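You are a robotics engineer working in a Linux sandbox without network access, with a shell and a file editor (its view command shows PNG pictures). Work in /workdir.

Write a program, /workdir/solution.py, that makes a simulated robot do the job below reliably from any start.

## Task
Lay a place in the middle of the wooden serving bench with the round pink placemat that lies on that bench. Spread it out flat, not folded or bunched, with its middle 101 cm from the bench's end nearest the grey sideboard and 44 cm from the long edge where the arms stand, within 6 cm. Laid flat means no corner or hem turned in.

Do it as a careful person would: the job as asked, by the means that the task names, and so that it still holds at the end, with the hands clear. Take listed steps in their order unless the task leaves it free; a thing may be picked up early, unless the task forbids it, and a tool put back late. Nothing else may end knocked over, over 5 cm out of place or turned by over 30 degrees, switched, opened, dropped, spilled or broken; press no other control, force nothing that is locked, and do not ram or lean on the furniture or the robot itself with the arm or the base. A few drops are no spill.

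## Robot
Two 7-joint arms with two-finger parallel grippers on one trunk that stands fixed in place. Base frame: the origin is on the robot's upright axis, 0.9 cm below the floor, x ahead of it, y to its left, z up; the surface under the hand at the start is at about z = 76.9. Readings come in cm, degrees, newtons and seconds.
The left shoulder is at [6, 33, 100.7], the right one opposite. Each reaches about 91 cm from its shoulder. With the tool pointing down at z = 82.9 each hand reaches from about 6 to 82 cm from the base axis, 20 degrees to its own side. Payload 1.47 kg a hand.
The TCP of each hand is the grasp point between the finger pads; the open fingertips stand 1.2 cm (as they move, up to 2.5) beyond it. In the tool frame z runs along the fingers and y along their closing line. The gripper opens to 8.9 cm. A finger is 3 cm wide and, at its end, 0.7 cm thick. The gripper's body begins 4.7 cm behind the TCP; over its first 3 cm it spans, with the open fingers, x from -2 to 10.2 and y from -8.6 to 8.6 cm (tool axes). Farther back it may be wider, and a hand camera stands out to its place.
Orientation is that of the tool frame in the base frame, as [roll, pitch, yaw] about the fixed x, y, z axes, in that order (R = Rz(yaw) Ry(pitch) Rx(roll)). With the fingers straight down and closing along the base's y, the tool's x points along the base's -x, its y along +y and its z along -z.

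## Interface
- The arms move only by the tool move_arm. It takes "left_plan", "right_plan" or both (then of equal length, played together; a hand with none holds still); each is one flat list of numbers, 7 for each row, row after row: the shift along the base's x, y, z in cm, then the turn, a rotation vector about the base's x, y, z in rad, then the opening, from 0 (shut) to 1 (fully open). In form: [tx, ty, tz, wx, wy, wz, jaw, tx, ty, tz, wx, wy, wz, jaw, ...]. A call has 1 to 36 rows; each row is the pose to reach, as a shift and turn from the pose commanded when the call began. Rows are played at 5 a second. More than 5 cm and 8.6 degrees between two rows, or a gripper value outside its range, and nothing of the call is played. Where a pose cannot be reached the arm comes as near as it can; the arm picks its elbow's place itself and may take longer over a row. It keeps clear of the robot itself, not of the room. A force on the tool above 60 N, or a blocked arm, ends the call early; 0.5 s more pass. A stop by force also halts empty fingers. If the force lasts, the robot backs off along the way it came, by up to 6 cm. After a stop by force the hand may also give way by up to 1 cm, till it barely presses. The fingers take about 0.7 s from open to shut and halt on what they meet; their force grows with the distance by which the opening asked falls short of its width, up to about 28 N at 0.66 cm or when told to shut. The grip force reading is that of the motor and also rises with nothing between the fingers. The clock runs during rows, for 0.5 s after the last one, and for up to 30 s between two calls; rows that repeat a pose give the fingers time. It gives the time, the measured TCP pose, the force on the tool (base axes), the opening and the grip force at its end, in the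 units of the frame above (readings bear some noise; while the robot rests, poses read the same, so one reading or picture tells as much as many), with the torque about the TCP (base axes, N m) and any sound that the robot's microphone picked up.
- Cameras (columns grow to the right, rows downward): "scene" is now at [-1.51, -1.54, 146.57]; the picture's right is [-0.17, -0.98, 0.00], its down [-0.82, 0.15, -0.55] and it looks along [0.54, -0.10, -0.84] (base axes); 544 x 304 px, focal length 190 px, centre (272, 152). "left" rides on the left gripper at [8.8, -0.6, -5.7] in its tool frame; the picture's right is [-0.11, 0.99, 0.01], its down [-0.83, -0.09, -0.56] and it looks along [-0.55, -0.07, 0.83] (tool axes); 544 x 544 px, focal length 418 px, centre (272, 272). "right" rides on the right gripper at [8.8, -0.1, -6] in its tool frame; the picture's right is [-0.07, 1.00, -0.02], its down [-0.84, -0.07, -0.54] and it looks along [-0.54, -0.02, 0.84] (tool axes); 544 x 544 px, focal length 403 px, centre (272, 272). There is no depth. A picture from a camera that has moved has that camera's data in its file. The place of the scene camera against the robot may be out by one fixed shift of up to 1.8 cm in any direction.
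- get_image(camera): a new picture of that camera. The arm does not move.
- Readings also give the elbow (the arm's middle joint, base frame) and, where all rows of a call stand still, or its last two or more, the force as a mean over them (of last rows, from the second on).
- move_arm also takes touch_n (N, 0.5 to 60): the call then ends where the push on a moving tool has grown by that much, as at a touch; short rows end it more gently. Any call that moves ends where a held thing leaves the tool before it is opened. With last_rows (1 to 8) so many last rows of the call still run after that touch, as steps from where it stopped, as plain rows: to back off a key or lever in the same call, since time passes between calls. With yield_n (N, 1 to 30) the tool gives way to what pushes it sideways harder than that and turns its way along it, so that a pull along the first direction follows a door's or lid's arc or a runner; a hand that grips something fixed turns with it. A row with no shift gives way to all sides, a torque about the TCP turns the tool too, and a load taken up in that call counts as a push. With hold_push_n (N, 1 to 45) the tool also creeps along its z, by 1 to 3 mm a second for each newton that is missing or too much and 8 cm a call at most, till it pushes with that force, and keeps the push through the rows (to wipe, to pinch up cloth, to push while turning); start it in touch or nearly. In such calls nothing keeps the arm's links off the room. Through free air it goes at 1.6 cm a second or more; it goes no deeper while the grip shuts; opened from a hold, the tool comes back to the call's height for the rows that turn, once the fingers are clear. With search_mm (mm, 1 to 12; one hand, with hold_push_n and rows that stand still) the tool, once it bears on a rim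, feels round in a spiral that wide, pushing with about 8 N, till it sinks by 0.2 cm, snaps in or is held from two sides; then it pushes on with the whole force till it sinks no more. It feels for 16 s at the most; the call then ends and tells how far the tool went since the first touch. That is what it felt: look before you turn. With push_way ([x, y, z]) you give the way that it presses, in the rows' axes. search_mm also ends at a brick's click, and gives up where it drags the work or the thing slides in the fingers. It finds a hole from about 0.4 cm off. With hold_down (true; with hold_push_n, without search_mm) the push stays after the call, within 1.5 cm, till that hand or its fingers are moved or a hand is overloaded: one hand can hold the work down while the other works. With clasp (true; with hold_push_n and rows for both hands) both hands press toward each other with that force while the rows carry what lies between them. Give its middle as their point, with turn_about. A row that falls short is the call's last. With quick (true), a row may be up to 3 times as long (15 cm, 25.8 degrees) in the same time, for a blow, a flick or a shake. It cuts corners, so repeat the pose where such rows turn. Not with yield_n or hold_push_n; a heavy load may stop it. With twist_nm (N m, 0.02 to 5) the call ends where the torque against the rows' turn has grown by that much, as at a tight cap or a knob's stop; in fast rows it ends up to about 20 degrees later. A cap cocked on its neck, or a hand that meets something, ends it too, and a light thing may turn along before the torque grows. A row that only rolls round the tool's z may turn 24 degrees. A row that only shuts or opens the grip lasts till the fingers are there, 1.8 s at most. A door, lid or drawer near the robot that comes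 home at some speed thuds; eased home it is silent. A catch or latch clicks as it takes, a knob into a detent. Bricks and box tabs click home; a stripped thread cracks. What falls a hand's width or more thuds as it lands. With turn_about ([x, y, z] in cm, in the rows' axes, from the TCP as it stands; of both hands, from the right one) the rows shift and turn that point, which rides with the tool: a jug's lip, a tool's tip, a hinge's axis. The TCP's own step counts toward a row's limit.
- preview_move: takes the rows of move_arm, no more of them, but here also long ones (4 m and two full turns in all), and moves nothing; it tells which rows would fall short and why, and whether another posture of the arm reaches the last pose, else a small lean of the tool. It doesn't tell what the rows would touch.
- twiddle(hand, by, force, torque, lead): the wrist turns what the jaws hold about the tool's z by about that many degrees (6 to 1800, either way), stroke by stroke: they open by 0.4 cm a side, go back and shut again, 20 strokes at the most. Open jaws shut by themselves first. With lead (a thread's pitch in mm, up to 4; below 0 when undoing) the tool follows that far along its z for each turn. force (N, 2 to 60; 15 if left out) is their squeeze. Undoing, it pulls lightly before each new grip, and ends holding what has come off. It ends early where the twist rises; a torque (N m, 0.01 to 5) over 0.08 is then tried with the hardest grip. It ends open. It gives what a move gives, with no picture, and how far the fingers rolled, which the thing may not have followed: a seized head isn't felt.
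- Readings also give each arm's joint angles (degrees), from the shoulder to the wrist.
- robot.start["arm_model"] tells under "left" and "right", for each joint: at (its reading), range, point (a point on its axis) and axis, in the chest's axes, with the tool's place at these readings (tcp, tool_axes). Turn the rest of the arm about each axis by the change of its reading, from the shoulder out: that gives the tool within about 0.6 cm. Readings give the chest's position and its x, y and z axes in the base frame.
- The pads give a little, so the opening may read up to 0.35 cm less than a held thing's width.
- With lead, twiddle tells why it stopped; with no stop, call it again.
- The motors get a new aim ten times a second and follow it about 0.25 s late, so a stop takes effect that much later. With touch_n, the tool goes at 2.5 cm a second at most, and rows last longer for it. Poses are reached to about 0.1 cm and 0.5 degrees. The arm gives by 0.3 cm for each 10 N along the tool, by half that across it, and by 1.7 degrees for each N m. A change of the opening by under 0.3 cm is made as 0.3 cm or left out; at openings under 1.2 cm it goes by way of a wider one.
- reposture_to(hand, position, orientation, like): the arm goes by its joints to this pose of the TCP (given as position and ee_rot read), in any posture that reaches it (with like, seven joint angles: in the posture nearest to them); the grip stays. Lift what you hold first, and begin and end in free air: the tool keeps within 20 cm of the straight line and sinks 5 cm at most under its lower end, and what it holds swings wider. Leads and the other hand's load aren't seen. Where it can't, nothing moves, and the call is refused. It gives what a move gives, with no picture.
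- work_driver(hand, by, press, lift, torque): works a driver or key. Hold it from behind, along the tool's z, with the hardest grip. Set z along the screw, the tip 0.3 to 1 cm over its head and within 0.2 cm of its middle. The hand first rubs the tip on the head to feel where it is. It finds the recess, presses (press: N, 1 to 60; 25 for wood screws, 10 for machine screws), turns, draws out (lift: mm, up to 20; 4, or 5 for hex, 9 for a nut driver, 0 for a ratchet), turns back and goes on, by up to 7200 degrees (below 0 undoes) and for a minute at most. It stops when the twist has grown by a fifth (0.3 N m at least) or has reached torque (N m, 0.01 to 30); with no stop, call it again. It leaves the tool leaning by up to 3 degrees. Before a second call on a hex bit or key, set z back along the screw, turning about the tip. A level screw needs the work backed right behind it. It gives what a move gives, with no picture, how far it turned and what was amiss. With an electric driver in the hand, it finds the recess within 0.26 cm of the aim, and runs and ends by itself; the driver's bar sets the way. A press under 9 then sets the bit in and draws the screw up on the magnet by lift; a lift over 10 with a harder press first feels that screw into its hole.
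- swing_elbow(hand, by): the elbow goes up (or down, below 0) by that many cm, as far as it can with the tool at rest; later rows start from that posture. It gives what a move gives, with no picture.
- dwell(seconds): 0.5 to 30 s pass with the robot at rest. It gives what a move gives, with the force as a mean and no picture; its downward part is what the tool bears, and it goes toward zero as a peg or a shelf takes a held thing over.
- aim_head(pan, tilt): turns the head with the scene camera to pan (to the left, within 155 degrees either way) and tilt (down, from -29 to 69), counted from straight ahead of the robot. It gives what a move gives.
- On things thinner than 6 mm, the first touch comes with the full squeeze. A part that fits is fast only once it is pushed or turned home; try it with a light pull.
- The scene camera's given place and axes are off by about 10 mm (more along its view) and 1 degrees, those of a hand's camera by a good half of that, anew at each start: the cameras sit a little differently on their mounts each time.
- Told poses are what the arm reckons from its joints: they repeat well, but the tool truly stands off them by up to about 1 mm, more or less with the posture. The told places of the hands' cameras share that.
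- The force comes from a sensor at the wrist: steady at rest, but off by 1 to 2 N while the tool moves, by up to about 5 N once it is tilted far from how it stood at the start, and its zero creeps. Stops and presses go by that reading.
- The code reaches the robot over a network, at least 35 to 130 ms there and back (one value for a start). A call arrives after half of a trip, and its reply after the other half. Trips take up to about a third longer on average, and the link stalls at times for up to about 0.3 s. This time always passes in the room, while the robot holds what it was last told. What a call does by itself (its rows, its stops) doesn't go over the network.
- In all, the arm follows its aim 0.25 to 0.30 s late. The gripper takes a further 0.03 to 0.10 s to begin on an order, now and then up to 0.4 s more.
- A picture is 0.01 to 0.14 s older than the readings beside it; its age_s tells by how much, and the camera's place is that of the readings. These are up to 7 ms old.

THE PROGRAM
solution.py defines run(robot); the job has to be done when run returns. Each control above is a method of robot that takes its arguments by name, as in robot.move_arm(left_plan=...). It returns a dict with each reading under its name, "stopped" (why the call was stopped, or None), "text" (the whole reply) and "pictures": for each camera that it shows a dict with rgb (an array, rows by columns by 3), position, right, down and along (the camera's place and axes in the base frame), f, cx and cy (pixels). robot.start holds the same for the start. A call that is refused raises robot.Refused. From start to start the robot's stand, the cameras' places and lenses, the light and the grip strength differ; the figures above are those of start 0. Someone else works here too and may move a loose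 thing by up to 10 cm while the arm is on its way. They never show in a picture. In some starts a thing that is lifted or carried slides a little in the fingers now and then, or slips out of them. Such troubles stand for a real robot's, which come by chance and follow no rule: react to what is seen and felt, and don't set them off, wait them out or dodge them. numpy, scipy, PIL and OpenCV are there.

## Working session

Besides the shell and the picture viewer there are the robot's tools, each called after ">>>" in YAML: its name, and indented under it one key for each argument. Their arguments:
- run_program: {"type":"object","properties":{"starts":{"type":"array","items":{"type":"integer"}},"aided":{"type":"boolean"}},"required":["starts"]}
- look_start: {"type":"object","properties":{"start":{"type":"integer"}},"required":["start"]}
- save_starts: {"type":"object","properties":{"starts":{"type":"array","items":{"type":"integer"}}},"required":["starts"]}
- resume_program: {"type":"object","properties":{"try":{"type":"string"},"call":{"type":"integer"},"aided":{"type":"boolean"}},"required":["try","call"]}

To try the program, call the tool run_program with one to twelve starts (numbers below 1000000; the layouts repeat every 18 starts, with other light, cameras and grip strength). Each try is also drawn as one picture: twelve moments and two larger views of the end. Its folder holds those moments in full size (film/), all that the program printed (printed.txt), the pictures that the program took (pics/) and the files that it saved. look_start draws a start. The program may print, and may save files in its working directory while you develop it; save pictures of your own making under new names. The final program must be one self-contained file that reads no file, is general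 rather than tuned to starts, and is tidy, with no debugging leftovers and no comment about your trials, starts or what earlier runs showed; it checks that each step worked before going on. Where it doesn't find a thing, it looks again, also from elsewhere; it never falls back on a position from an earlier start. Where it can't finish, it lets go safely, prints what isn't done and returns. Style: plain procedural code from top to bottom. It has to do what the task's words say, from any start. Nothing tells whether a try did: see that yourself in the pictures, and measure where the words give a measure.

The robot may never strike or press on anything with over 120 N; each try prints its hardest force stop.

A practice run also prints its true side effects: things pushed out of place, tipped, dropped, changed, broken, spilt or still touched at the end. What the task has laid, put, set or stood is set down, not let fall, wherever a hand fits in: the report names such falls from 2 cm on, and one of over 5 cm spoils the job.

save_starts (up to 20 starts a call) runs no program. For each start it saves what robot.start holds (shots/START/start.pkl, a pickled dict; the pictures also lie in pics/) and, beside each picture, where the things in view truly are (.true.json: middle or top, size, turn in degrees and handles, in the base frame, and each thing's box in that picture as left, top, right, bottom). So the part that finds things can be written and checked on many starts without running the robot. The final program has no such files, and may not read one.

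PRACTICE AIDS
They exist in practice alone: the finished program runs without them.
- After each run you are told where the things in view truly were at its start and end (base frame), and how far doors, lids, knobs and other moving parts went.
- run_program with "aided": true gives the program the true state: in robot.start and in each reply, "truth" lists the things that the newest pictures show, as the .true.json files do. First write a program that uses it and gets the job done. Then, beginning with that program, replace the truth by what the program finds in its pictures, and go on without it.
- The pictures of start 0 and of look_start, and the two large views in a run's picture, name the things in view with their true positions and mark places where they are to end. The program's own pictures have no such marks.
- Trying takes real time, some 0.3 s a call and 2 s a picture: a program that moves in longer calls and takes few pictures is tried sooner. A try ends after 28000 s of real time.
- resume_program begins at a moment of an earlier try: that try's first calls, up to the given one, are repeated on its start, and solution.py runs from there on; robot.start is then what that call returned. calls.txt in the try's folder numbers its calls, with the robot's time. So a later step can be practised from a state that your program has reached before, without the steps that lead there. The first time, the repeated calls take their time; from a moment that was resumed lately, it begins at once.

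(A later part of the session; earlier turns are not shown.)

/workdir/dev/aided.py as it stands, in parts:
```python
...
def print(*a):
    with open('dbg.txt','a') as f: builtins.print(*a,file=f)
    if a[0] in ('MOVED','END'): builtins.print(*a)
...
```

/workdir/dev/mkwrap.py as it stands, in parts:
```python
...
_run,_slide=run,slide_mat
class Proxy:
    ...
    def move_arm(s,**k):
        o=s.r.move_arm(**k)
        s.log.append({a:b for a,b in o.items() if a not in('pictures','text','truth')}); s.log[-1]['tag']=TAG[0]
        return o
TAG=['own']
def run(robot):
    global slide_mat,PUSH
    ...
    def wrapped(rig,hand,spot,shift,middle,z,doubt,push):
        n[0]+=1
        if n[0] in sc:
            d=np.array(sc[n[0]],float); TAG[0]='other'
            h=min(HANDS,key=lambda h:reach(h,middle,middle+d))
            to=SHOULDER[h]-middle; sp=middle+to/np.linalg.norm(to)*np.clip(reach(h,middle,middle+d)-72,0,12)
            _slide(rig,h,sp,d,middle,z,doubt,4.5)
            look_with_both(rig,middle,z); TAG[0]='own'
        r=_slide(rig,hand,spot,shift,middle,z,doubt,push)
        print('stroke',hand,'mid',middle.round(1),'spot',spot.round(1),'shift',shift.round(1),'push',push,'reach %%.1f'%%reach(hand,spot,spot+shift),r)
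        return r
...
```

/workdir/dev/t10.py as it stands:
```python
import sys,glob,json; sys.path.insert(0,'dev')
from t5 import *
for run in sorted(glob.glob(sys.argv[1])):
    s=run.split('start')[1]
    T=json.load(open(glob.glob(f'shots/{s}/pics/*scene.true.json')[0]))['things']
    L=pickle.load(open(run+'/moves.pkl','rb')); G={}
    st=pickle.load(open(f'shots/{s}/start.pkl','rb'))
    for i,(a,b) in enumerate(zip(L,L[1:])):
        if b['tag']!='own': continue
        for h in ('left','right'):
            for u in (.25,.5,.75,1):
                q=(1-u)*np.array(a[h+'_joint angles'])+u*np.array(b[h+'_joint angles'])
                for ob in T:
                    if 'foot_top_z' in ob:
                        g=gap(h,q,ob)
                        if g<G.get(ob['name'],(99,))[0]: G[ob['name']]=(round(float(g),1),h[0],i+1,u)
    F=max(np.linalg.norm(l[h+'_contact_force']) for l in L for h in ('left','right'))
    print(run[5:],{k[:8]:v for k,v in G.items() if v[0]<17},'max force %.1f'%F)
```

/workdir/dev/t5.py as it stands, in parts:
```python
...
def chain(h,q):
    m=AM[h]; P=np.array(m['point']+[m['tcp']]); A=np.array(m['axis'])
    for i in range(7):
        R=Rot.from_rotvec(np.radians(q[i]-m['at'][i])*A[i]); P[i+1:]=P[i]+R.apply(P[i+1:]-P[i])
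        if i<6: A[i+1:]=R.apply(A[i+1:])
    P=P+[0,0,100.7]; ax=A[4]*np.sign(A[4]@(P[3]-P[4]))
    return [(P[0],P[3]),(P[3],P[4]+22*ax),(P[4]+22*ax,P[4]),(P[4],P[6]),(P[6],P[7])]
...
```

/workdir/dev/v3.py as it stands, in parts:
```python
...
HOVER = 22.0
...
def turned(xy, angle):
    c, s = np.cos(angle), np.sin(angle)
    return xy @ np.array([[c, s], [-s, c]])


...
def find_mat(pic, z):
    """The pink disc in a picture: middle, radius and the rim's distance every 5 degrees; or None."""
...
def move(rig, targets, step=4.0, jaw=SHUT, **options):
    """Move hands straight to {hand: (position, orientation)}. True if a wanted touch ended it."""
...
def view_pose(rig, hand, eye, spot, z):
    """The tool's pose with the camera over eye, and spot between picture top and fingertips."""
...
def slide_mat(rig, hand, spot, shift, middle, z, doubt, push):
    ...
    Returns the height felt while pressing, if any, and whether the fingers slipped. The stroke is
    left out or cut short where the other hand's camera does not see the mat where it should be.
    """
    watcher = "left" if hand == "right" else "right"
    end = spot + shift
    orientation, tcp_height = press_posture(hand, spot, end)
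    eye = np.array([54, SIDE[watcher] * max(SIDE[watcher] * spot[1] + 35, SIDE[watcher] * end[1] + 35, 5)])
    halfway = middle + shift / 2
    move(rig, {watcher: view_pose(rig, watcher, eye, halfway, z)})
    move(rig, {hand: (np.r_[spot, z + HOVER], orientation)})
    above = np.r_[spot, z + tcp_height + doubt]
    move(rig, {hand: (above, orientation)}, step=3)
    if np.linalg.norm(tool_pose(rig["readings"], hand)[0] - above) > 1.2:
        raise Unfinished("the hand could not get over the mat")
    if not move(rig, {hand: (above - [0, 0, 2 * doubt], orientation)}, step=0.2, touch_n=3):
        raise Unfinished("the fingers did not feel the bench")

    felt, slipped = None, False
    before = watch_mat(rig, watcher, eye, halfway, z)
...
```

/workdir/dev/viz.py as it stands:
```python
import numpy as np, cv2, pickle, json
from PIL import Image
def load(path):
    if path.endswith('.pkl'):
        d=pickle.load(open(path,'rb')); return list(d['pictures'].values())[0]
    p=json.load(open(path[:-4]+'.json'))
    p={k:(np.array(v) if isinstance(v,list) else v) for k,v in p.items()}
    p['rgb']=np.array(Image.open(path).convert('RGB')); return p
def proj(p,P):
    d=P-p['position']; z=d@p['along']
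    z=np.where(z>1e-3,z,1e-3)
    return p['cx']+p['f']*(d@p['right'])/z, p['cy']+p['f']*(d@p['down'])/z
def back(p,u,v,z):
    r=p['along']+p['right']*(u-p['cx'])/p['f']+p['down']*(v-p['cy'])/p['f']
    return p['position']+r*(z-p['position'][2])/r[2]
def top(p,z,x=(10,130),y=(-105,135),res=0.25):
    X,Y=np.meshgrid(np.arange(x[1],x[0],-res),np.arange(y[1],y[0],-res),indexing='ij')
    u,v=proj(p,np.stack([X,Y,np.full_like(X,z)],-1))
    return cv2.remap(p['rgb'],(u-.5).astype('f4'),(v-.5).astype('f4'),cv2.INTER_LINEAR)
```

```bash
cd /workdir && cat > dev/t11.py <<'E'
import sys,glob,json; sys.path.insert(0,'dev')
from t5 import *
L=pickle.load(open('runs/012_start3/moves.pkl','rb'))
for i,l in enumerate(L):
    for h in ('left','right'):
        if np.linalg.norm(l[h+'_contact_force'])>5.5: print(i,l['tag'],l['time'],h,l[h+'_position'],l[h+'_contact_force'],l[h+'_joint angles'],l['stopped'])
for run,i in (('runs/012_start5',38),('runs/012_start11',23),('runs/012_start9',47)):
    s=run.split('start')[1]
    T=json.load(open(glob.glob(f'shots/{s}/pics/*scene.true.json')[0]))['things']; o=[t for t in T if 'jug' in t['name']][0]
    l=pickle.load(open(run+'/moves.pkl','rb'))[i]; print(run,l['time'],l['left_position'],l['left_ee_rot'],l['left_elbow'],o['centre'],o['size'],o['yaw'])
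    for p0,p1 in chain('left',l['left_joint angles']):
        d=np.linspace(p0,p1,20)-o['centre']; d[:,:2]=turned(d[:,:2],-np.radians(o['yaw'])); g=np.linalg.norm(np.maximum(abs(d)-np.array(o['size'])/2,0),axis=1)
        print('  ',p0,p1,g.min().round(1),np.linspace(p0,p1,20)[g.argmin()])
J=[]
for f in glob.glob('shots/*/pics/*scene.true.json'):
    T=json.load(open(f))['things']; o=[t for t in T if 'jug' in t['name']]; b=[t for t in T if 'bench' in t['name']]
    if o and b: J.append(o[0]['centre'][:2]+[o[0]['foot_top_z'][1]]+b[0]['top'][:2]+[int(f.split('/')[1])])
J=np.array(J); print(J.min(0),J.max(0))
E
python3 dev/t11.py; ls runs/012_start5/film
```

```text
6 other 23.1 left [51.45, 2.54, 128.47] [-0.8, 19.2, -2.5] [3.0, -16.8, 25.6, 102.1, 11.1, 46.0, 35.1] None
6 other 23.1 right [51.11, -3.01, 129.68] [-0.4, -20.5, 3.2] [32.6, -14.4, 0.4, 99.0, 2.3, 49.4, 37.6] None
23 own 81.9 left [51.48, 2.71, 128.48] [-0.7, 19.0, -2.9] [1.6, -17.3, 26.7, 102.6, 11.4, 45.5, 34.8] None
23 own 81.9 right [50.97, -3.0, 129.5] [-1.4, -20.0, 3.0] [-4.7, -17.5, 30.1, 99.0, 17.7, 51.0, 27.7] None
29 own 102.6 right [71.81, -29.33, 78.25] [2.1, 0.2, 7.6] [-10.3, 41.9, 15.5, 95.0, -19.2, 30.8, 12.4] None
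39 own 134.2 right [75.51, -10.6, 78.25] [0.1, -1.4, 5.7] [-4.2, 59.5, 35.1, 71.6, -45.7, 44.2, 30.3] None
48 own 162.7 left [73.4, 10.81, 78.27] [0.3, -2.8, 6.4] [13.9, 46.1, 4.7, 91.3, -14.5, 17.5, 15.3] None
49 own 168.0 left [72.17, 21.84, 78.26] [-0.2, -3.2, 7.0] [-0.7, 40.4, 10.0, 102.8, -13.3, 12.1, 3.9] None
50 own 173.2 left [70.95, 32.61, 78.29] [-0.6, -3.0, 7.2] [-17.7, 38.5, 17.4, 107.9, -11.7, 11.0, -9.3] None
runs/012_start5 125.7 [71.88, 17.48, 79.36] [179.7, -26.5, -23.9] [29.71, 36.49, 118.4] [40.4, 40.1, 86.8] [17.5, 11.9, 21.0] 106.0
   [  6.   33.  100.7] [ 29.66  36.53 118.41] 20.1 [ 23.44  35.6  113.75]
   [ 29.66  36.53 118.41] [ 43.16  33.39 114.13] 16.8 [ 43.16  33.39 114.13]
   [ 43.16  33.39 114.13] [56.35 26.09 98.11] 8.5 [ 52.19  28.4  103.17]
   [56.35 26.09 98.11] [65.82 20.27 92.78] 10.7 [56.35 26.09 98.11]
   [65.82 20.27 92.78] [71.9  17.47 79.38] 21.7 [65.82 20.27 92.78]
runs/012_start11 81.2 [69.96, 22.44, 79.01] [180.0, -25.2, -22.9] [27.81, 35.71, 120.81] [39.2, 44.5, 86.5] [17.5, 11.9, 21.0] 107.0
   [  6.   33.  100.7] [ 27.83  35.65 120.76] 22.5 [ 19.79  34.68 113.37]
   [ 27.83  35.65 120.76] [ 41.16  33.42 115.5 ] 18.7 [ 41.16  33.42 115.5 ]
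   [ 41.16  33.42 115.5 ] [53.7  28.56 98.09] 10.2 [ 51.06  29.59 101.76]
   [53.7  28.56 98.09] [64.07 24.91 92.52] 11.3 [53.7  28.56 98.09]
   [64.07 24.91 92.52] [69.92 22.42 78.96] 21.1 [64.07 24.91 92.52]
runs/012_start9 146.8 [70.66, 16.8, 78.16] [179.8, -25.5, -25.3] [29.5, 35.02, 118.8] [40.7, 41.0, 85.7] [17.5, 11.9, 21.0] 104.0
   [  6.   33.  100.7] [ 29.5   35.01 118.86] 21.8 [ 22.08  34.38 113.13]
   [ 29.5   35.01 118.86] [ 42.76  31.73 114.01] 17.8 [ 42.76  31.73 114.01]
   [ 42.76  31.73 114.01] [55.28 25.04 97.2 ] 9.6 [ 51.99  26.8  101.63]
   [55.28 25.04 97.2 ] [64.86 19.55 91.72] 11.2 [55.28 25.04 97.2 ]
   [64.86 19.55 91.72] [70.69 16.73 78.22] 21.7 [64.86 19.55 91.72]
[31.6 40.1 96.  66.2  3.3  0. ] [ 42.6  50.5  98.   72.6  19.  259. ]
00_0s.png
01_11s.png
02_18s.png
03_34s.png
04_48s.png
05_63s.png
06_69s.png
07_79s.png
08_95s.png
09_108s.png
10_126s.png
11_136s.png
```

View /workdir/runs/012_start5/film.png

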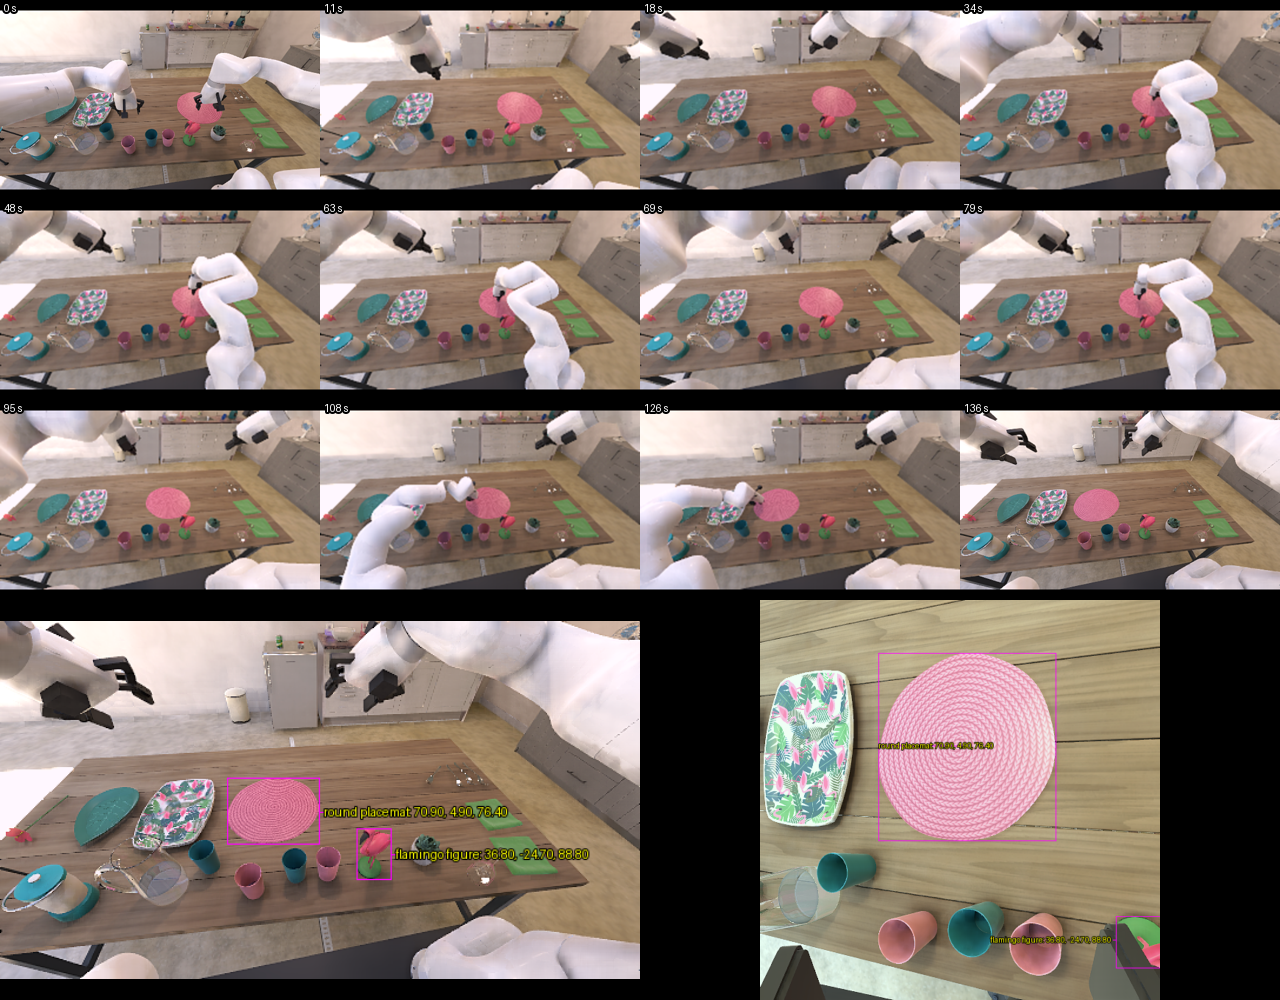

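```bash
cd /workdir && python3 - <<'E'
s=open('dev/v3.py').read()
def rep(a,b,n=1):
    global s
    assert s.count(a)==n,(a,s.count(a))
    s=s.replace(a,b)
rep('''    move(rig, {watcher: view_pose(rig, watcher, eye, halfway, z)})
    move(rig, {hand: (np.r_[spot, z + HOVER], orientation)})
''','''    # The hands move together, so that they keep their distance from each other.
    move(rig, {watcher: view_pose(rig, watcher, eye, halfway, z), hand: (np.r_[spot, z + HOVER], orientation)})
''')
open('dev/v3.py','w').write(s)
s=open('dev/mkwrap.py').read()
rep('''        o=s.r.move_arm(**k)
''','''        if HOV[0] and 'hold_push_n' in k:
            del k['hold_push_n']
            if HOV[0]==1:
                for a in k: k[a]=[v+(1.0 if i%%7==2 else 0) for i,v in enumerate(k[a])]
            HOV[0]=2
        o=s.r.move_arm(**k)
''')
rep("TAG=['own']\n","TAG=['own']; HOV=[0]; BLIND=[0]; _find=find_mat\ndef find_mat(p,z):\n    if BLIND[0]>0:\n        BLIND[0]-=1; return None\n    return _find(p,z)\n")
rep('''        r=_slide(rig,hand,spot,shift,middle,z,doubt,push)
''','''        HOV[0]=int(n[0] in sc.get('hover',())); BLIND[0]=int(n[0] in sc.get('blind',()))
        r=_slide(rig,hand,spot,shift,middle,z,doubt,push); HOV[0]=0
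''')
open('dev/mkwrap.py','w').write(s)
s=open('dev/t10.py').read()
rep("    F=max(","""    hh=99
    for a,b in zip(L,L[1:]):
        for u in (.25,.5,.75,1):
            P=[np.vstack([np.linspace(*c,12) for c in chain(h,(1-u)*np.array(a[h+'_joint angles'])+u*np.array(b[h+'_joint angles']))]) for h in ('left','right')]
            hh=min(hh,np.linalg.norm(P[0][:,None]-P[1],axis=-1).min())
    F=max(""")
rep("'max force %.1f'%F","'max force %.1f arm-arm %.1f'%(F,hh)")
open('dev/t10.py','w').write(s)
E
python3 dev/t10.py 'runs/012_start*' | sed 's/{.*}//'; python3 dev/mkwrap.py dev/v3.py "{3:{1:(10,0)},5:{1:(7,-7)},6:{'blind':(1,2)},8:{'hover':(1,3)},4:{'blind':(1,2)},7:{1:(7,7)}}"
```

```text
012_start11  max force 7.4 arm-arm 21.7
012_start3  max force 20.8 arm-arm 5.6
012_start4  max force 7.6 arm-arm 16.6
012_start5  max force 7.1 arm-arm 15.1
012_start6  max force 8.8 arm-arm 9.0
012_start7  max force 7.7 arm-arm 13.3
012_start8  max force 3.6 arm-arm 18.2
012_start9  max force 7.3 arm-arm 24.3
```

>>> run_program:
  starts: [3,4,5,6,7,8]

```text
start 3: the program ran to its end; ended at 172 s after 88 calls; force stops 0; side effects: none; picture: runs/013_start3/film.png
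truly, at the start (base frame, cm): round placemat middle [74.7, -28.4, 75.4], its own corners [[88.7, -40.5, 75.4], [86.8, -14.4, 75.4], [60.7, -16.3, 75.4], [62.6, -42.5, 75.4]], 100% lying open; serving bench middle top [71.7, 19.0, 75.3], turned 94.0 degrees; flamingo figure middle [44.4, -16.4, 87.7], turned 109.0 degrees; plastic cup middle [45.8, -2.6, 80.3], turned 143.0 degrees; succulent middle [39.6, -28.4, 80.5], turned 130.0 degrees; plastic cup middle [36.5, 23.1, 80.3], turned 118.0 degrees; plastic cup middle [48.1, 11.9, 80.3], turned 124.0 degrees; plastic cup middle [37.8, 34.2, 80.3], turned 38.0 degrees; water jug middle [37.2, 50.5, 85.8], turned 114.0 degrees
truly, at the end (base frame, cm): round placemat middle [71.9, 20.2, 75.4], its own corners [[84.1, 6.3, 75.4], [85.8, 32.4, 75.4], [59.6, 34.1, 75.4], [57.9, 8.0, 75.4]], 100% lying open; serving bench middle top [71.7, 19.0, 75.3], turned 94.0 degrees
scenario {1: (10, 0)}
stroke right mid [ 73.9 -28.9] spot [ 73.9 -26.9] shift [-0.4 14.7] push 4.5 reach 70.7 (None, False)
stroke right mid [ 82.6 -28.6] spot [ 77.8 -28.9] shift [-6.4 -0.5] push 4.5 reach 71.9 (np.float64(75.49695686662355), np.False_)
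stroke right mid [ 77.3 -29.1] spot [ 77.1 -27.1] shift [-1.7 16.5] push 4.5 reach 73.0 (np.float64(75.42068055300831), np.False_)
stroke left mid [ 75.5 -12.8] spot [74.2  0.3] shift [-3.2 32.2] push 4.5 reach 75.6 (np.float64(75.34030313979733), np.False_)
The mat lies flat, its middle 101.4 cm from the bench's end and 43.6 cm from its near edge.

start 4: the program ran to its end; ended at 86 s after 53 calls; force stops 0; side effects: none; picture: runs/013_start4/film.png
truly, at the start (base frame, cm): round placemat middle [63.9, -41.5, 76.7], its own corners [[76.1, -55.4, 76.7], [77.9, -29.3, 76.7], [51.8, -27.5, 76.7], [50.0, -53.7, 76.7]], 100% lying open; serving bench middle top [67.7, 5.9, 76.6], turned 86.0 degrees; flamingo figure middle [36.4, -22.8, 89.0], turned 103.0 degrees; plastic cup middle [36.3, 12.0, 81.6], turned 133.0 degrees; plastic cup middle [34.5, 1.6, 81.6], turned 100.0 degrees; plastic cup middle [37.5, 28.4, 81.6], turned 143.0 degrees; plastic cup middle [40.5, -12.0, 81.6], turned 94.0 degrees; water jug middle [38.0, 42.0, 87.1], turned 106.0 degrees; succulent middle [28.4, -40.7, 81.8], turned 134.0 degrees; bud vase middle [33.9, -51.6, 84.1], turned 80.0 degrees
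truly, at the end (base frame, cm): round placemat middle [68.5, 5.4, 76.7], its own corners [[80.4, -8.7, 76.7], [82.6, 17.3, 76.7], [56.5, 19.6, 76.7], [54.3, -6.5, 76.7]], 100% lying open; serving bench middle top [67.7, 5.9, 76.6], turned 86.0 degrees; flamingo figure middle [36.4, -22.8, 89.0], turned 103.0 degrees
scenario {'blind': (1, 2)}
stroke right mid [ 64.4 -41. ] spot [ 64.6 -39. ] shift [ 1.3 15.6] push 4.5 reach 60.7 (np.float64(76.71), np.False_)
stroke left mid [ 65.4 -24.9] spot [ 66.8 -12. ] shift [ 3.5 31. ] push 4.5 reach 75.7 (np.float64(76.66030313979732), np.False_)
The mat lies flat, its middle 101.1 cm from the bench's end and 43.7 cm from its near edge.

start 5: the program ran to its end; ended at 166 s after 89 calls; force stops 0; side effects: none; picture: runs/013_start5/film.png
truly, at the start (base frame, cm): round placemat middle [66.6, -43.3, 76.4], its own corners [[78.8, -57.1, 76.4], [80.5, -31.0, 76.4], [54.4, -29.3, 76.4], [52.7, -55.5, 76.4]], 100% lying open; serving bench middle top [70.2, 4.1, 76.3], turned 86.0 degrees; flamingo figure middle [36.8, -24.7, 88.8], turned 120.0 degrees; plastic cup middle [35.9, 12.1, 81.3], turned 114.0 degrees; plastic cup middle [38.8, -1.2, 81.3], turned 88.0 degrees; plastic cup middle [46.7, 26.4, 81.3], turned 48.0 degrees; succulent middle [38.0, -44.4, 81.6], turned 55.0 degrees; plastic cup middle [37.6, -11.2, 81.3], turned 122.0 degrees; water jug middle [40.4, 40.1, 86.8], turned 106.0 degrees; bud vase middle [27.9, -59.3, 83.8], turned 130.0 degrees
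truly, at the end (base frame, cm): round placemat middle [70.8, 4.8, 76.4], its own corners [[84.8, -7.2, 76.4], [82.7, 18.9, 76.4], [56.7, 16.8, 76.4], [58.8, -9.3, 76.4]], 100% lying open; serving bench middle top [70.2, 4.1, 76.3], turned 86.0 degrees; flamingo figure middle [36.8, -24.7, 88.8], turned 120.0 degrees
truly, parts that move: lantern button slides from 0 (shut) to 2 (open) mm: -0 at the start, -0 to -0 on the way, -0 at the end; lantern handle turns from -95 (shut) to 95 (open) degrees: -80.3 at the start, -80.3 to -80.3 on the way, -80.3 at the end
scenario {1: (7, -7)}
stroke right mid [ 66.4 -43.3] spot [ 66.6 -41.3] shift [ 2.3 23.2] push 4.5 reach 64.6 (None, False)
stroke right mid [ 73.1 -49.5] spot [ 71.1 -49.4] shift [-5.5  0.4] push 4.5 reach 67.1 (np.float64(76.43492222874916), np.False_)
stroke right mid [ 68.1 -49.2] spot [ 68.2 -47.2] shift [ 1.5 28.9] push 4.5 reach 65.4 (np.float64(76.47), np.False_)
stroke left mid [ 69.5 -20. ] spot [70.2 -7. ] shift [ 1.3 24.4] push 4.5 reach 75.7 (np.float64(76.45030313979731), np.False_)
The mat lies flat, its middle 101.2 cm from the bench's end and 43.9 cm from its near edge.

start 6: the program ran to its end; ended at 93 s after 53 calls; force stops 0; side effects: none; picture: runs/013_start6/film.png
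truly, at the start (base frame, cm): round placemat middle [67.8, -32.3, 76.1], its own corners [[81.4, -44.8, 76.1], [80.3, -18.7, 76.1], [54.1, -19.8, 76.1], [55.2, -45.9, 76.1]], 100% lying open; serving bench middle top [66.2, 15.2, 76.0], turned 92.0 degrees; flamingo figure middle [34.5, -13.0, 88.5], turned 129.0 degrees; plastic cup middle [36.3, 7.2, 81.0], turned 82.0 degrees; plastic cup middle [33.6, 23.3, 81.0], turned 141.0 degrees; plastic cup middle [40.5, -2.5, 81.0], turned 87.0 degrees; succulent middle [37.5, -36.1, 81.3], turned 137.0 degrees; plastic cup middle [37.7, 34.6, 81.0], turned 134.0 degrees; water jug middle [32.8, 47.8, 86.5], turned 112.0 degrees; bud vase middle [35.7, -52.7, 83.5], turned 59.0 degrees
truly, at the end (base frame, cm): round placemat middle [66.5, 14.8, 76.1], its own corners [[80.2, 2.4, 76.1], [78.9, 28.5, 76.1], [52.7, 27.2, 76.1], [54.0, 1.1, 76.1]], 100% lying open; serving bench middle top [66.2, 15.2, 76.0], turned 92.0 degrees; flamingo figure middle [34.5, -13.0, 88.5], turned 129.0 degrees
scenario {'blind': (1, 2)}
stroke right mid [ 67.9 -32. ] spot [ 67.8 -30. ] shift [-0.2  7.5] push 4.5 reach 62.5 (np.float64(76.17), np.False_)
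stroke left mid [ 67.4 -24.6] spot [ 67.2 -11.8] shift [-0.8 39.6] push 4.5 reach 75.8 (np.float64(76.15545816406846), np.False_)
The mat lies flat, its middle 101.2 cm from the bench's end and 43.8 cm from its near edge.

start 7: the program ran to its end; ended at 160 s after 83 calls; force stops 0; side effects: none; picture: runs/013_start7/film.png
truly, at the start (base frame, cm): round placemat middle [74.4, -33.5, 75.1], its own corners [[88.3, -45.8, 75.1], [86.7, -19.7, 75.1], [60.6, -21.2, 75.1], [62.1, -47.4, 75.1]], 100% lying open; serving bench middle top [72.1, 13.9, 75.0], turned 93.0 degrees; plastic cup middle [40.7, 16.6, 80.0], turned 68.0 degrees; plastic cup middle [37.0, 7.4, 80.0], turned 152.0 degrees; flamingo figure middle [35.8, -18.7, 87.5], turned 113.0 degrees; plastic cup middle [38.9, -3.8, 80.0], turned 56.0 degrees; plastic cup middle [35.8, 28.9, 80.0], turned 72.0 degrees; succulent middle [43.7, -36.6, 80.3], turned 141.0 degrees; bud vase middle [42.9, -46.9, 82.5], turned 132.0 degrees; water jug middle [38.1, 45.9, 85.5], turned 113.0 degrees
truly, at the end (base frame, cm): round placemat middle [72.5, 14.0, 75.1], its own corners [[82.9, -1.3, 75.1], [87.8, 24.4, 75.1], [62.2, 29.4, 75.1], [57.2, 3.7, 75.1]], 100% lying open; serving bench middle top [72.1, 13.9, 75.0], turned 93.0 degrees
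scenario {1: (7, 7)}
stroke right mid [ 74.4 -32.2] spot [ 74.3 -30.2] shift [-0.8 16.9] push 4.5 reach 70.3 (None, False)
stroke right mid [ 80.6 -26.5] spot [ 77.6 -26.6] shift [-6.1 -0.3] push 4.5 reach 71.9 (np.float64(75.01695686662354), np.False_)
stroke right mid [ 74.6 -26.7] spot [ 74.5 -24.7] shift [-0.7 11.7] push 4.5 reach 70.8 (np.float64(75.03276346193886), np.False_)
stroke left mid [ 73.9 -15.1] spot [73.2 -2.1] shift [-1.7 30.1] push 4.5 reach 75.8 (np.float64(75.05545816406845), np.False_)
The mat lies flat, its middle 101.2 cm from the bench's end and 44.1 cm from its near edge.

start 8: the program ran to its end; ended at 135 s after 75 calls; force stops 0; side effects: none; picture: runs/013_start8/film.png
truly, at the start (base frame, cm): round placemat middle [71.8, -30.0, 76.5], its own corners [[86.2, -41.6, 76.5], [83.5, -15.6, 76.5], [57.5, -18.3, 76.5], [60.2, -44.3, 76.5]], 100% lying open; serving bench middle top [67.4, 17.3, 76.4], turned 96.0 degrees; flamingo figure middle [39.7, -17.7, 88.8], turned 100.0 degrees; plastic cup middle [38.1, 16.6, 81.4], turned 54.0 degrees; plastic cup middle [45.6, -3.9, 81.4], turned 132.0 degrees; plastic cup middle [43.0, 7.4, 81.4], turned 70.0 degrees; plastic cup middle [33.6, 26.1, 81.4], turned 41.0 degrees; succulent middle [41.7, -37.9, 81.6], turned 152.0 degrees; water jug middle [32.1, 47.9, 86.9], turned 116.0 degrees; bud vase middle [43.5, -48.4, 83.9], turned 64.0 degrees
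truly, at the end (base frame, cm): round placemat middle [68.0, 17.3, 76.5], its own corners [[82.3, 5.6, 76.5], [79.6, 31.6, 76.5], [53.6, 29.0, 76.5], [56.2, 2.9, 76.5]], 100% lying open; serving bench middle top [67.4, 17.3, 76.4], turned 96.0 degrees; flamingo figure middle [39.7, -17.7, 88.8], turned 100.0 degrees
scenario {'hover': (1, 3)}
stroke right mid [ 72.5 -31.4] spot [ 72.3 -29.5] shift [-1.2 11.1] push 4.5 reach 66.8 (np.float64(77.43917368739851), np.True_)
stroke right mid [ 71.7 -31.1] spot [ 71.6 -29.1] shift [-0.8 11.3] push 7.5 reach 66.5 (np.float64(76.51420215245311), np.False_)
stroke left mid [ 71.3 -20.2] spot [70.1 -7.3] shift [-3.3 35.6] push 7.5 reach 75.7 (np.float64(77.44030313979732), np.True_)
stroke left mid [ 70.9 -19.8] spot [70.  -7.2] shift [-2.7 35.7] push 10.5 reach 75.5 (np.float64(76.43030313979733), np.False_)
The mat lies flat, its middle 101.5 cm from the bench's end and 44.3 cm from its near edge.
```

```bash
cd /workdir && cp dev/v3.py solution.py && python3 dev/t10.py 'runs/013_start*'
```

```text
013_start3 {'flamingo': (7.0, 'r', 35, 0.75), 'plastic ': (13.1, 'l', 43, 0.75), 'water ju': (11.1, 'l', 45, 1)} max force 8.0 arm-arm 30.8
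013_start4 {'flamingo': (11.9, 'r', 11, 0.25), 'water ju': (9.7, 'l', 23, 1)} max force 6.8 arm-arm 34.4
013_start5 {'flamingo': (12.5, 'r', 34, 1), 'plastic ': (12.9, 'l', 45, 1), 'water ju': (9.2, 'l', 45, 1)} max force 8.4 arm-arm 32.6
013_start6 {'flamingo': (12.4, 'r', 11, 1), 'plastic ': (13.5, 'l', 23, 1), 'water ju': (10.1, 'l', 23, 1)} max force 8.8 arm-arm 33.1
013_start7 {'plastic ': (15.9, 'l', 40, 0.75), 'flamingo': (11.1, 'r', 23, 1), 'water ju': (9.4, 'l', 41, 1)} max force 7.4 arm-arm 29.3
013_start8 {'flamingo': (12.0, 'r', 18, 1), 'plastic ': (13.6, 'l', 32, 1), 'water ju': (11.0, 'l', 36, 1)} max force 15.2 arm-arm 32.1
```

```bash
cd /workdir && cmp solution.py dev/v3.py && grep -c "wrapper\|pickle\|open(" solution.py; awk '{ if (length($0)>m) m=length($0) } END {print "longest line",m, "lines", NR}' solution.py; md5sum solution.py
```

```text
0
longest line 112 lines 564
e1c1021ae0b8068df5d17de955f20d42  solution.py
```

>>> run_program:
  starts: [1008,1009,1010,1011,1012,1013,1014,1015,1016,1017,1018,1019]

```text
start 1008: the program ran to its end; ended at 90 s after 50 calls; force stops 0; side effects: none; picture: runs/014_start1008/film.png
truly, at the start (base frame, cm): round placemat middle [75.6, -31.4, 77.0], its own corners [[89.9, -43.1, 77.0], [87.4, -17.1, 77.0], [61.3, -19.6, 77.0], [63.9, -45.7, 77.0]], 100% lying open; serving bench middle top [71.5, 16.0, 76.9], turned 96.0 degrees; flamingo figure middle [40.2, -15.1, 89.4], turned 150.0 degrees; plastic cup middle [36.4, 20.2, 81.9], turned 46.0 degrees; plastic cup middle [44.9, 34.0, 81.9], turned 129.0 degrees; plastic cup middle [37.0, 5.9, 81.9], turned 80.0 degrees; plastic cup middle [48.4, -7.7, 81.9], turned 111.0 degrees; water jug middle [36.3, 46.7,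 87.4], turned 116.0 degrees; succulent middle [40.3, -33.8, 82.2], turned 102.0 degrees
truly, at the end (base frame, cm): round placemat middle [71.4, 17.2, 77.0], its own corners [[84.7, 4.3, 77.0], [84.3, 30.4, 77.0], [58.1, 30.1, 77.0], [58.5, 3.9, 77.0]], 100% lying open; serving bench middle top [71.5, 16.0, 76.9], turned 96.0 degrees; flamingo figure middle [40.2, -15.1, 89.4], turned 150.0 degrees
The mat lies flat, its middle 101.2 cm from the bench's end and 43.8 cm from its near edge.

start 1009: the program ran to its end; ended at 92 s after 50 calls; force stops 0; side effects: none; picture: runs/014_start1009/film.png
truly, at the start (base frame, cm): round placemat middle [71.2, -31.6, 76.5], its own corners [[84.4, -44.5, 76.5], [84.1, -18.3, 76.5], [57.9, -18.6, 76.5], [58.2, -44.8, 76.5]], 100% lying open; serving bench middle top [71.1, 15.9, 76.4], turned 91.0 degrees; plastic cup middle [43.8, 18.8, 81.4], turned 61.0 degrees; flamingo figure middle [35.7, -12.4, 88.9], turned 67.0 degrees; plastic cup middle [47.2, 9.2, 81.4], turned 43.0 degrees; plastic cup middle [45.7, 32.4, 81.4], turned 56.0 degrees; plastic cup middle [46.1, -3.2, 81.4], turned 37.0 degrees; succulent middle [38.9, -34.7, 81.7], turned 60.0 degrees; water jug middle [38.8, 49.6, 86.9], turned 111.0 degrees; bud vase middle [41.3, -46.4, 83.9], turned 133.0 degrees
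truly, at the end (base frame, cm): round placemat middle [70.8, 17.3, 76.5], its own corners [[83.6, 4.0, 76.5], [84.1, 30.1, 76.5], [58.0, 30.7, 76.5], [57.4, 4.5, 76.5]], 100% lying open; serving bench middle top [71.1, 15.9, 76.4], turned 91.0 degrees; flamingo figure middle [35.7, -12.4, 88.9], turned 67.0 degrees
The mat lies flat, its middle 101.3 cm from the bench's end and 43.7 cm from its near edge.

start 1010: the program ran to its end; ended at 87 s after 49 calls; force stops 0; side effects: none; picture: runs/014_start1010/film.png
truly, at the start (base frame, cm): round placemat middle [69.4, -30.0, 76.3], its own corners [[83.4, -42.0, 76.3], [81.4, -15.9, 76.2], [55.3, -17.9, 76.3], [57.4, -44.0, 76.3]], 100% lying open; serving bench middle top [66.2, 17.4, 76.1], turned 94.0 degrees; flamingo figure middle [36.8, -14.5, 88.6], turned 117.0 degrees; plastic cup middle [41.5, -3.6, 81.1], turned 42.0 degrees; plastic cup middle [33.1, 20.4, 81.1], turned 39.0 degrees; plastic cup middle [42.7, 10.3, 81.1], turned 129.0 degrees; succulent middle [37.3, -35.1, 81.4], turned 135.0 degrees; plastic cup middle [30.9, 31.3, 81.1], turned 91.0 degrees; water jug middle [31.7, 48.9, 86.6], turned 114.0 degrees; bud vase middle [35.9, -52.5, 83.6], turned 108.0 degrees
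truly, at the end (base frame, cm): round placemat middle [66.5, 18.1, 76.3], its own corners [[80.5, 6.1, 76.3], [78.6, 32.1, 76.3], [52.5, 30.2, 76.3], [54.4, 4.1, 76.3]], 100% lying open; serving bench middle top [66.2, 17.4, 76.1], turned 94.0 degrees; flamingo figure middle [36.8, -14.5, 88.6], turned 117.0 degrees
The mat lies flat, its middle 101.1 cm from the bench's end and 43.9 cm from its near edge.

start 1011: the program ran to its end; ended at 89 s after 50 calls; force stops 0; side effects: none; picture: runs/014_start1011/film.png
truly, at the start (base frame, cm): round placemat middle [74.7, -28.4, 75.4], its own corners [[88.7, -40.5, 75.4], [86.8, -14.4, 75.4], [60.7, -16.3, 75.4], [62.6, -42.4, 75.4]], 100% lying open; serving bench middle top [71.7, 19.0, 75.3], turned 94.0 degrees; flamingo figure middle [44.4, -16.4, 87.7], turned 109.0 degrees; succulent middle [39.6, -28.3, 80.5], turned 130.0 degrees; plastic cup middle [45.8, -2.6, 80.3], turned 143.0 degrees; plastic cup middle [48.1, 11.9, 80.3], turned 124.0 degrees; plastic cup middle [36.5, 23.2, 80.3], turned 118.0 degrees; plastic cup middle [37.8, 34.2, 80.3], turned 38.0 degrees; bud vase middle [38.8, -51.4, 82.8], turned 138.0 degrees; water jug middle [37.2, 50.5, 85.8], turned 114.0 degrees
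truly, at the end (base frame, cm): round placemat middle [71.6, 19.8, 75.4], its own corners [[85.2, 7.2, 75.4], [84.2, 33.3, 75.4], [58.0, 32.4, 75.4], [59.0, 6.2, 75.4]], 100% lying open; serving bench middle top [71.7, 19.0, 75.3], turned 94.0 degrees; flamingo figure middle [44.4, -16.4, 87.7], turned 109.0 degrees
The mat lies flat, its middle 100.9 cm from the bench's end and 43.8 cm from its near edge.

start 1012: the program ran to its end; ended at 94 s after 54 calls; force stops 0; side effects: none; picture: runs/014_start1012/film.png
truly, at the start (base frame, cm): round placemat middle [63.9, -41.5, 76.7], its own corners [[76.1, -55.4, 76.7], [77.9, -29.3, 76.7], [51.8, -27.5, 76.7], [50.0, -53.7, 76.7]], 100% lying open; serving bench middle top [67.7, 5.9, 76.6], turned 86.0 degrees; flamingo figure middle [36.4, -22.8, 89.0], turned 103.0 degrees; plastic cup middle [40.5, -12.0, 81.6], turned 94.0 degrees; plastic cup middle [36.3, 12.0, 81.6], turned 133.0 degrees; plastic cup middle [37.5, 28.4, 81.6], turned 143.0 degrees; plastic cup middle [34.5, 1.6, 81.6], turned 100.0 degrees; succulent middle [28.4, -40.7, 81.8], turned 134.0 degrees; water jug middle [38.0, 42.0, 87.1], turned 106.0 degrees; bud vase middle [33.9, -51.6, 84.1], turned 80.0 degrees
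truly, at the end (base frame, cm): round placemat middle [68.2, 6.8, 76.7], its own corners [[80.4, -7.1, 76.7], [82.2, 18.9, 76.7], [56.1, 20.8, 76.7], [54.3, -5.3, 76.7]], 100% lying open; serving bench middle top [67.7, 5.9, 76.6], turned 86.0 degrees; flamingo figure middle [36.4, -22.8, 89.0], turned 103.0 degrees
The mat lies flat, its middle 101.1 cm from the bench's end and 43.8 cm from its near edge.

start 1013: the program ran to its end; ended at 85 s after 49 calls; force stops 0; side effects: none; picture: runs/014_start1013/film.png
truly, at the start (base frame, cm): round placemat middle [66.6, -43.3, 76.4], its own corners [[78.8, -57.1, 76.4], [80.5, -31.0, 76.4], [54.4, -29.3, 76.4], [52.7, -55.5, 76.4]], 100% lying open; serving bench middle top [70.2, 4.1, 76.3], turned 86.0 degrees; flamingo figure middle [36.8, -24.7, 88.8], turned 120.0 degrees; plastic cup middle [35.9, 12.1, 81.3], turned 114.0 degrees; succulent middle [38.0, -44.4, 81.6], turned 55.0 degrees; plastic cup middle [38.8, -1.2, 81.3], turned 88.0 degrees; plastic cup middle [46.7, 26.4, 81.3], turned 48.0 degrees; plastic cup middle [37.6, -11.2, 81.3], turned 122.0 degrees; water jug middle [40.4, 40.1, 86.8], turned 106.0 degrees; bud vase middle [27.9, -59.3, 83.8], turned 130.0 degrees
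truly, at the end (base frame, cm): round placemat middle [69.6, 4.7, 76.4], its own corners [[81.6, -9.4, 76.4], [83.7, 16.7, 76.4], [57.6, 18.8, 76.4], [55.5, -7.3, 76.4]], 100% lying open; serving bench middle top [70.2, 4.1, 76.3], turned 86.0 degrees; flamingo figure middle [36.8, -24.7, 88.8], turned 120.0 degrees
The mat lies flat, its middle 101.3 cm from the bench's end and 43.8 cm from its near edge.

start 1014: the program ran to its end; ended at 83 s after 49 calls; force stops 0; side effects: none; picture: runs/014_start1014/film.png
truly, at the start (base frame, cm): round placemat middle [67.8, -32.3, 76.1], its own corners [[81.4, -44.8, 76.1], [80.3, -18.7, 76.1], [54.1, -19.8, 76.1], [55.2, -45.9, 76.1]], 100% lying open; serving bench middle top [66.2, 15.2, 76.0], turned 92.0 degrees; flamingo figure middle [34.5, -13.0, 88.5], turned 129.0 degrees; plastic cup middle [40.5, -2.5, 81.0], turned 87.0 degrees; plastic cup middle [33.6, 23.3, 81.0], turned 141.0 degrees; plastic cup middle [36.3, 7.2, 81.0], turned 82.0 degrees; succulent middle [37.5, -36.1, 81.3], turned 137.0 degrees; plastic cup middle [37.7, 34.6, 81.0], turned 134.0 degrees; water jug middle [32.8, 47.8, 86.5], turned 112.0 degrees; bud vase middle [35.7, -52.7, 83.5], turned 59.0 degrees
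truly, at the end (base frame, cm): round placemat middle [66.0, 15.2, 76.1], its own corners [[79.6, 2.8, 76.1], [78.5, 28.9, 76.1], [52.4, 27.7, 76.1], [53.5, 1.6, 76.1]], 100% lying open; serving bench middle top [66.2, 15.2, 76.0], turned 92.0 degrees; flamingo figure middle [34.5, -13.0, 88.5], turned 129.0 degrees
The mat lies flat, its middle 101.3 cm from the bench's end and 43.7 cm from its near edge.

start 1015: the program ran to its end; ended at 89 s after 50 calls; force stops 0; side effects: none; picture: runs/014_start1015/film.png
truly, at the start (base frame, cm): round placemat middle [74.4, -33.5, 75.1], its own corners [[88.3, -45.8, 75.1], [86.7, -19.7, 75.1], [60.6, -21.2, 75.1], [62.1, -47.4, 75.1]], 100% lying open; serving bench middle top [72.1, 13.9, 75.0], turned 93.0 degrees; flamingo figure middle [35.8, -18.7, 87.5], turned 113.0 degrees; plastic cup middle [40.7, 16.6, 80.0], turned 68.0 degrees; plastic cup middle [35.8, 28.9, 80.0], turned 72.0 degrees; plastic cup middle [38.9, -3.8, 80.0], turned 56.0 degrees; plastic cup middle [37.0, 7.4, 80.0], turned 152.0 degrees; water jug middle [38.1, 45.9, 85.5], turned 113.0 degrees; succulent middle [43.7, -36.6, 80.3], turned 141.0 degrees
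truly, at the end (base frame, cm): round placemat middle [71.5, 14.5, 75.1], its own corners [[84.1, 1.0, 75.1], [85.0, 27.1, 75.1], [58.9, 28.1, 75.1], [58.0, 1.9, 75.1]], 100% lying open; serving bench middle top [72.1, 13.9, 75.0], turned 93.0 degrees
The mat lies flat, its middle 101.0 cm from the bench's end and 43.6 cm from its near edge.

start 1016: the program ran to its end; ended at 89 s after 49 calls; force stops 0; side effects: none; picture: runs/014_start1016/film.png
truly, at the start (base frame, cm): round placemat middle [71.8, -30.0, 76.5], its own corners [[86.2, -41.6, 76.5], [83.5, -15.6, 76.5], [57.5, -18.3, 76.5], [60.2, -44.3, 76.5]], 100% lying open; serving bench middle top [67.4, 17.3, 76.4], turned 96.0 degrees; flamingo figure middle [39.7, -17.7, 88.8], turned 100.0 degrees; plastic cup middle [38.1, 16.6, 81.4], turned 54.0 degrees; plastic cup middle [33.6, 26.1, 81.4], turned 41.0 degrees; plastic cup middle [43.0, 7.4, 81.4], turned 70.0 degrees; plastic cup middle [45.6, -3.9, 81.4], turned 132.0 degrees; succulent middle [41.7, -37.9, 81.6], turned 152.0 degrees; water jug middle [32.1, 47.9, 86.9], turned 116.0 degrees; bud vase middle [43.5, -48.4, 83.9], turned 64.0 degrees
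truly, at the end (base frame, cm): round placemat middle [67.3, 18.1, 76.5], its own corners [[81.8, 6.6, 76.5], [78.7, 32.6, 76.5], [52.7, 29.6, 76.5], [55.8, 3.5, 76.5]], 100% lying open; serving bench middle top [67.4, 17.3, 76.4], turned 96.0 degrees; flamingo figure middle [39.7, -17.7, 88.8], turned 100.0 degrees
The mat lies flat, its middle 101.3 cm from the bench's end and 44.0 cm from its near edge.

start 1017: the program ran to its end; ended at 87 s after 50 calls; force stops 0; side effects: none; picture: runs/014_start1017/film.png
truly, at the start (base frame, cm): round placemat middle [63.3, -43.3, 75.3], its own corners [[74.9, -57.7, 75.3], [77.7, -31.7, 75.3], [51.7, -28.9, 75.3], [48.9, -55.0, 75.3]], 100% lying open; serving bench middle top [68.9, 3.8, 75.2], turned 84.0 degrees; flamingo figure middle [36.4, -20.5, 87.6], turned 155.0 degrees; plastic cup middle [42.2, 1.8, 80.2], turned 98.0 degrees; plastic cup middle [42.4, -11.7, 80.2], turned 115.0 degrees; plastic cup middle [35.2, 15.5, 80.2], turned 46.0 degrees; succulent middle [25.2, -40.5, 80.4], turned 72.0 degrees; plastic cup middle [45.2, 23.4, 80.2], turned 101.0 degrees; bud vase middle [30.3, -50.6, 82.7], turned 40.0 degrees; water jug middle [40.7, 41.0, 85.7], turned 104.0 degrees
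truly, at the end (base frame, cm): round placemat middle [69.5, 4.9, 75.3], its own corners [[81.1, -9.5, 75.3], [83.9, 16.5, 75.3], [57.9, 19.3, 75.3], [55.1, -6.7, 75.3]], 100% lying open; serving bench middle top [68.9, 3.8, 75.2], turned 84.0 degrees
The mat lies flat, its middle 101.1 cm from the bench's end and 44.0 cm from its near edge.

start 1018: the program ran to its end; ended at 85 s after 49 calls; force stops 0; side effects: none; picture: runs/014_start1018/film.png
truly, at the start (base frame, cm): round placemat middle [69.4, -38.3, 76.4], its own corners [[81.7, -52.1, 76.4], [83.2, -26.0, 76.4], [57.1, -24.5, 76.4], [55.6, -50.6, 76.4]], 100% lying open; serving bench middle top [72.6, 9.1, 76.3], turned 87.0 degrees; plastic cup middle [46.5, 14.4, 81.3], turned 117.0 degrees; plastic cup middle [40.0, 5.7, 81.3], turned 94.0 degrees; plastic cup middle [38.1, 25.9, 81.3], turned 119.0 degrees; succulent middle [32.3, -32.2, 81.6], turned 46.0 degrees; flamingo figure middle [32.9, -15.2, 88.8], turned 93.0 degrees; bud vase middle [41.6, -53.1, 83.8], turned 62.0 degrees; plastic cup middle [43.5, -9.5, 81.3], turned 123.0 degrees; water jug middle [42.6, 44.9, 86.8], turned 107.0 degrees
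truly, at the end (base frame, cm): round placemat middle [72.5, 9.6, 76.4], its own corners [[84.6, -4.4, 76.4], [86.4, 21.7, 76.4], [60.3, 23.5, 76.4], [58.5, -2.6, 76.4]], 100% lying open; serving bench middle top [72.6, 9.1, 76.3], turned 87.0 degrees; flamingo figure middle [32.9, -15.2, 88.8], turned 93.0 degrees
The mat lies flat, its middle 101.3 cm from the bench's end and 43.8 cm from its near edge.

start 1019: the program ran to its end; ended at 87 s after 49 calls; force stops 0; side effects: none; picture: runs/014_start1019/film.png
truly, at the start (base frame, cm): round placemat middle [67.1, -38.3, 76.1], its own corners [[79.6, -51.9, 76.1], [80.7, -25.8, 76.1], [54.6, -24.6, 76.1], [53.4, -50.8, 76.1]], 100% lying open; serving bench middle top [69.7, 9.1, 76.0], turned 88.0 degrees; flamingo figure middle [33.3, -18.3, 88.5], turned 79.0 degrees; plastic cup middle [45.6, 19.6, 81.0], turned 98.0 degrees; plastic cup middle [43.3, -7.9, 81.0], turned 60.0 degrees; plastic cup middle [43.0, 3.7, 81.0], turned 109.0 degrees; plastic cup middle [44.0, 30.3, 81.0], turned 92.0 degrees; succulent middle [35.2, -39.3, 81.3], turned 50.0 degrees; water jug middle [39.2, 44.5, 86.5], turned 108.0 degrees; bud vase middle [36.7, -55.7, 83.5], turned 70.0 degrees
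truly, at the end (base frame, cm): round placemat middle [70.2, 9.8, 76.1], its own corners [[83.0, -3.5, 76.1], [83.5, 22.6, 76.1], [57.3, 23.1, 76.1], [56.9, -3.1, 76.1]], 100% lying open; serving bench middle top [69.7, 9.1, 76.0], turned 88.0 degrees; flamingo figure middle [33.3, -18.3, 88.5], turned 79.0 degrees
The mat lies flat, its middle 101.2 cm from the bench's end and 44.1 cm from its near edge.
```

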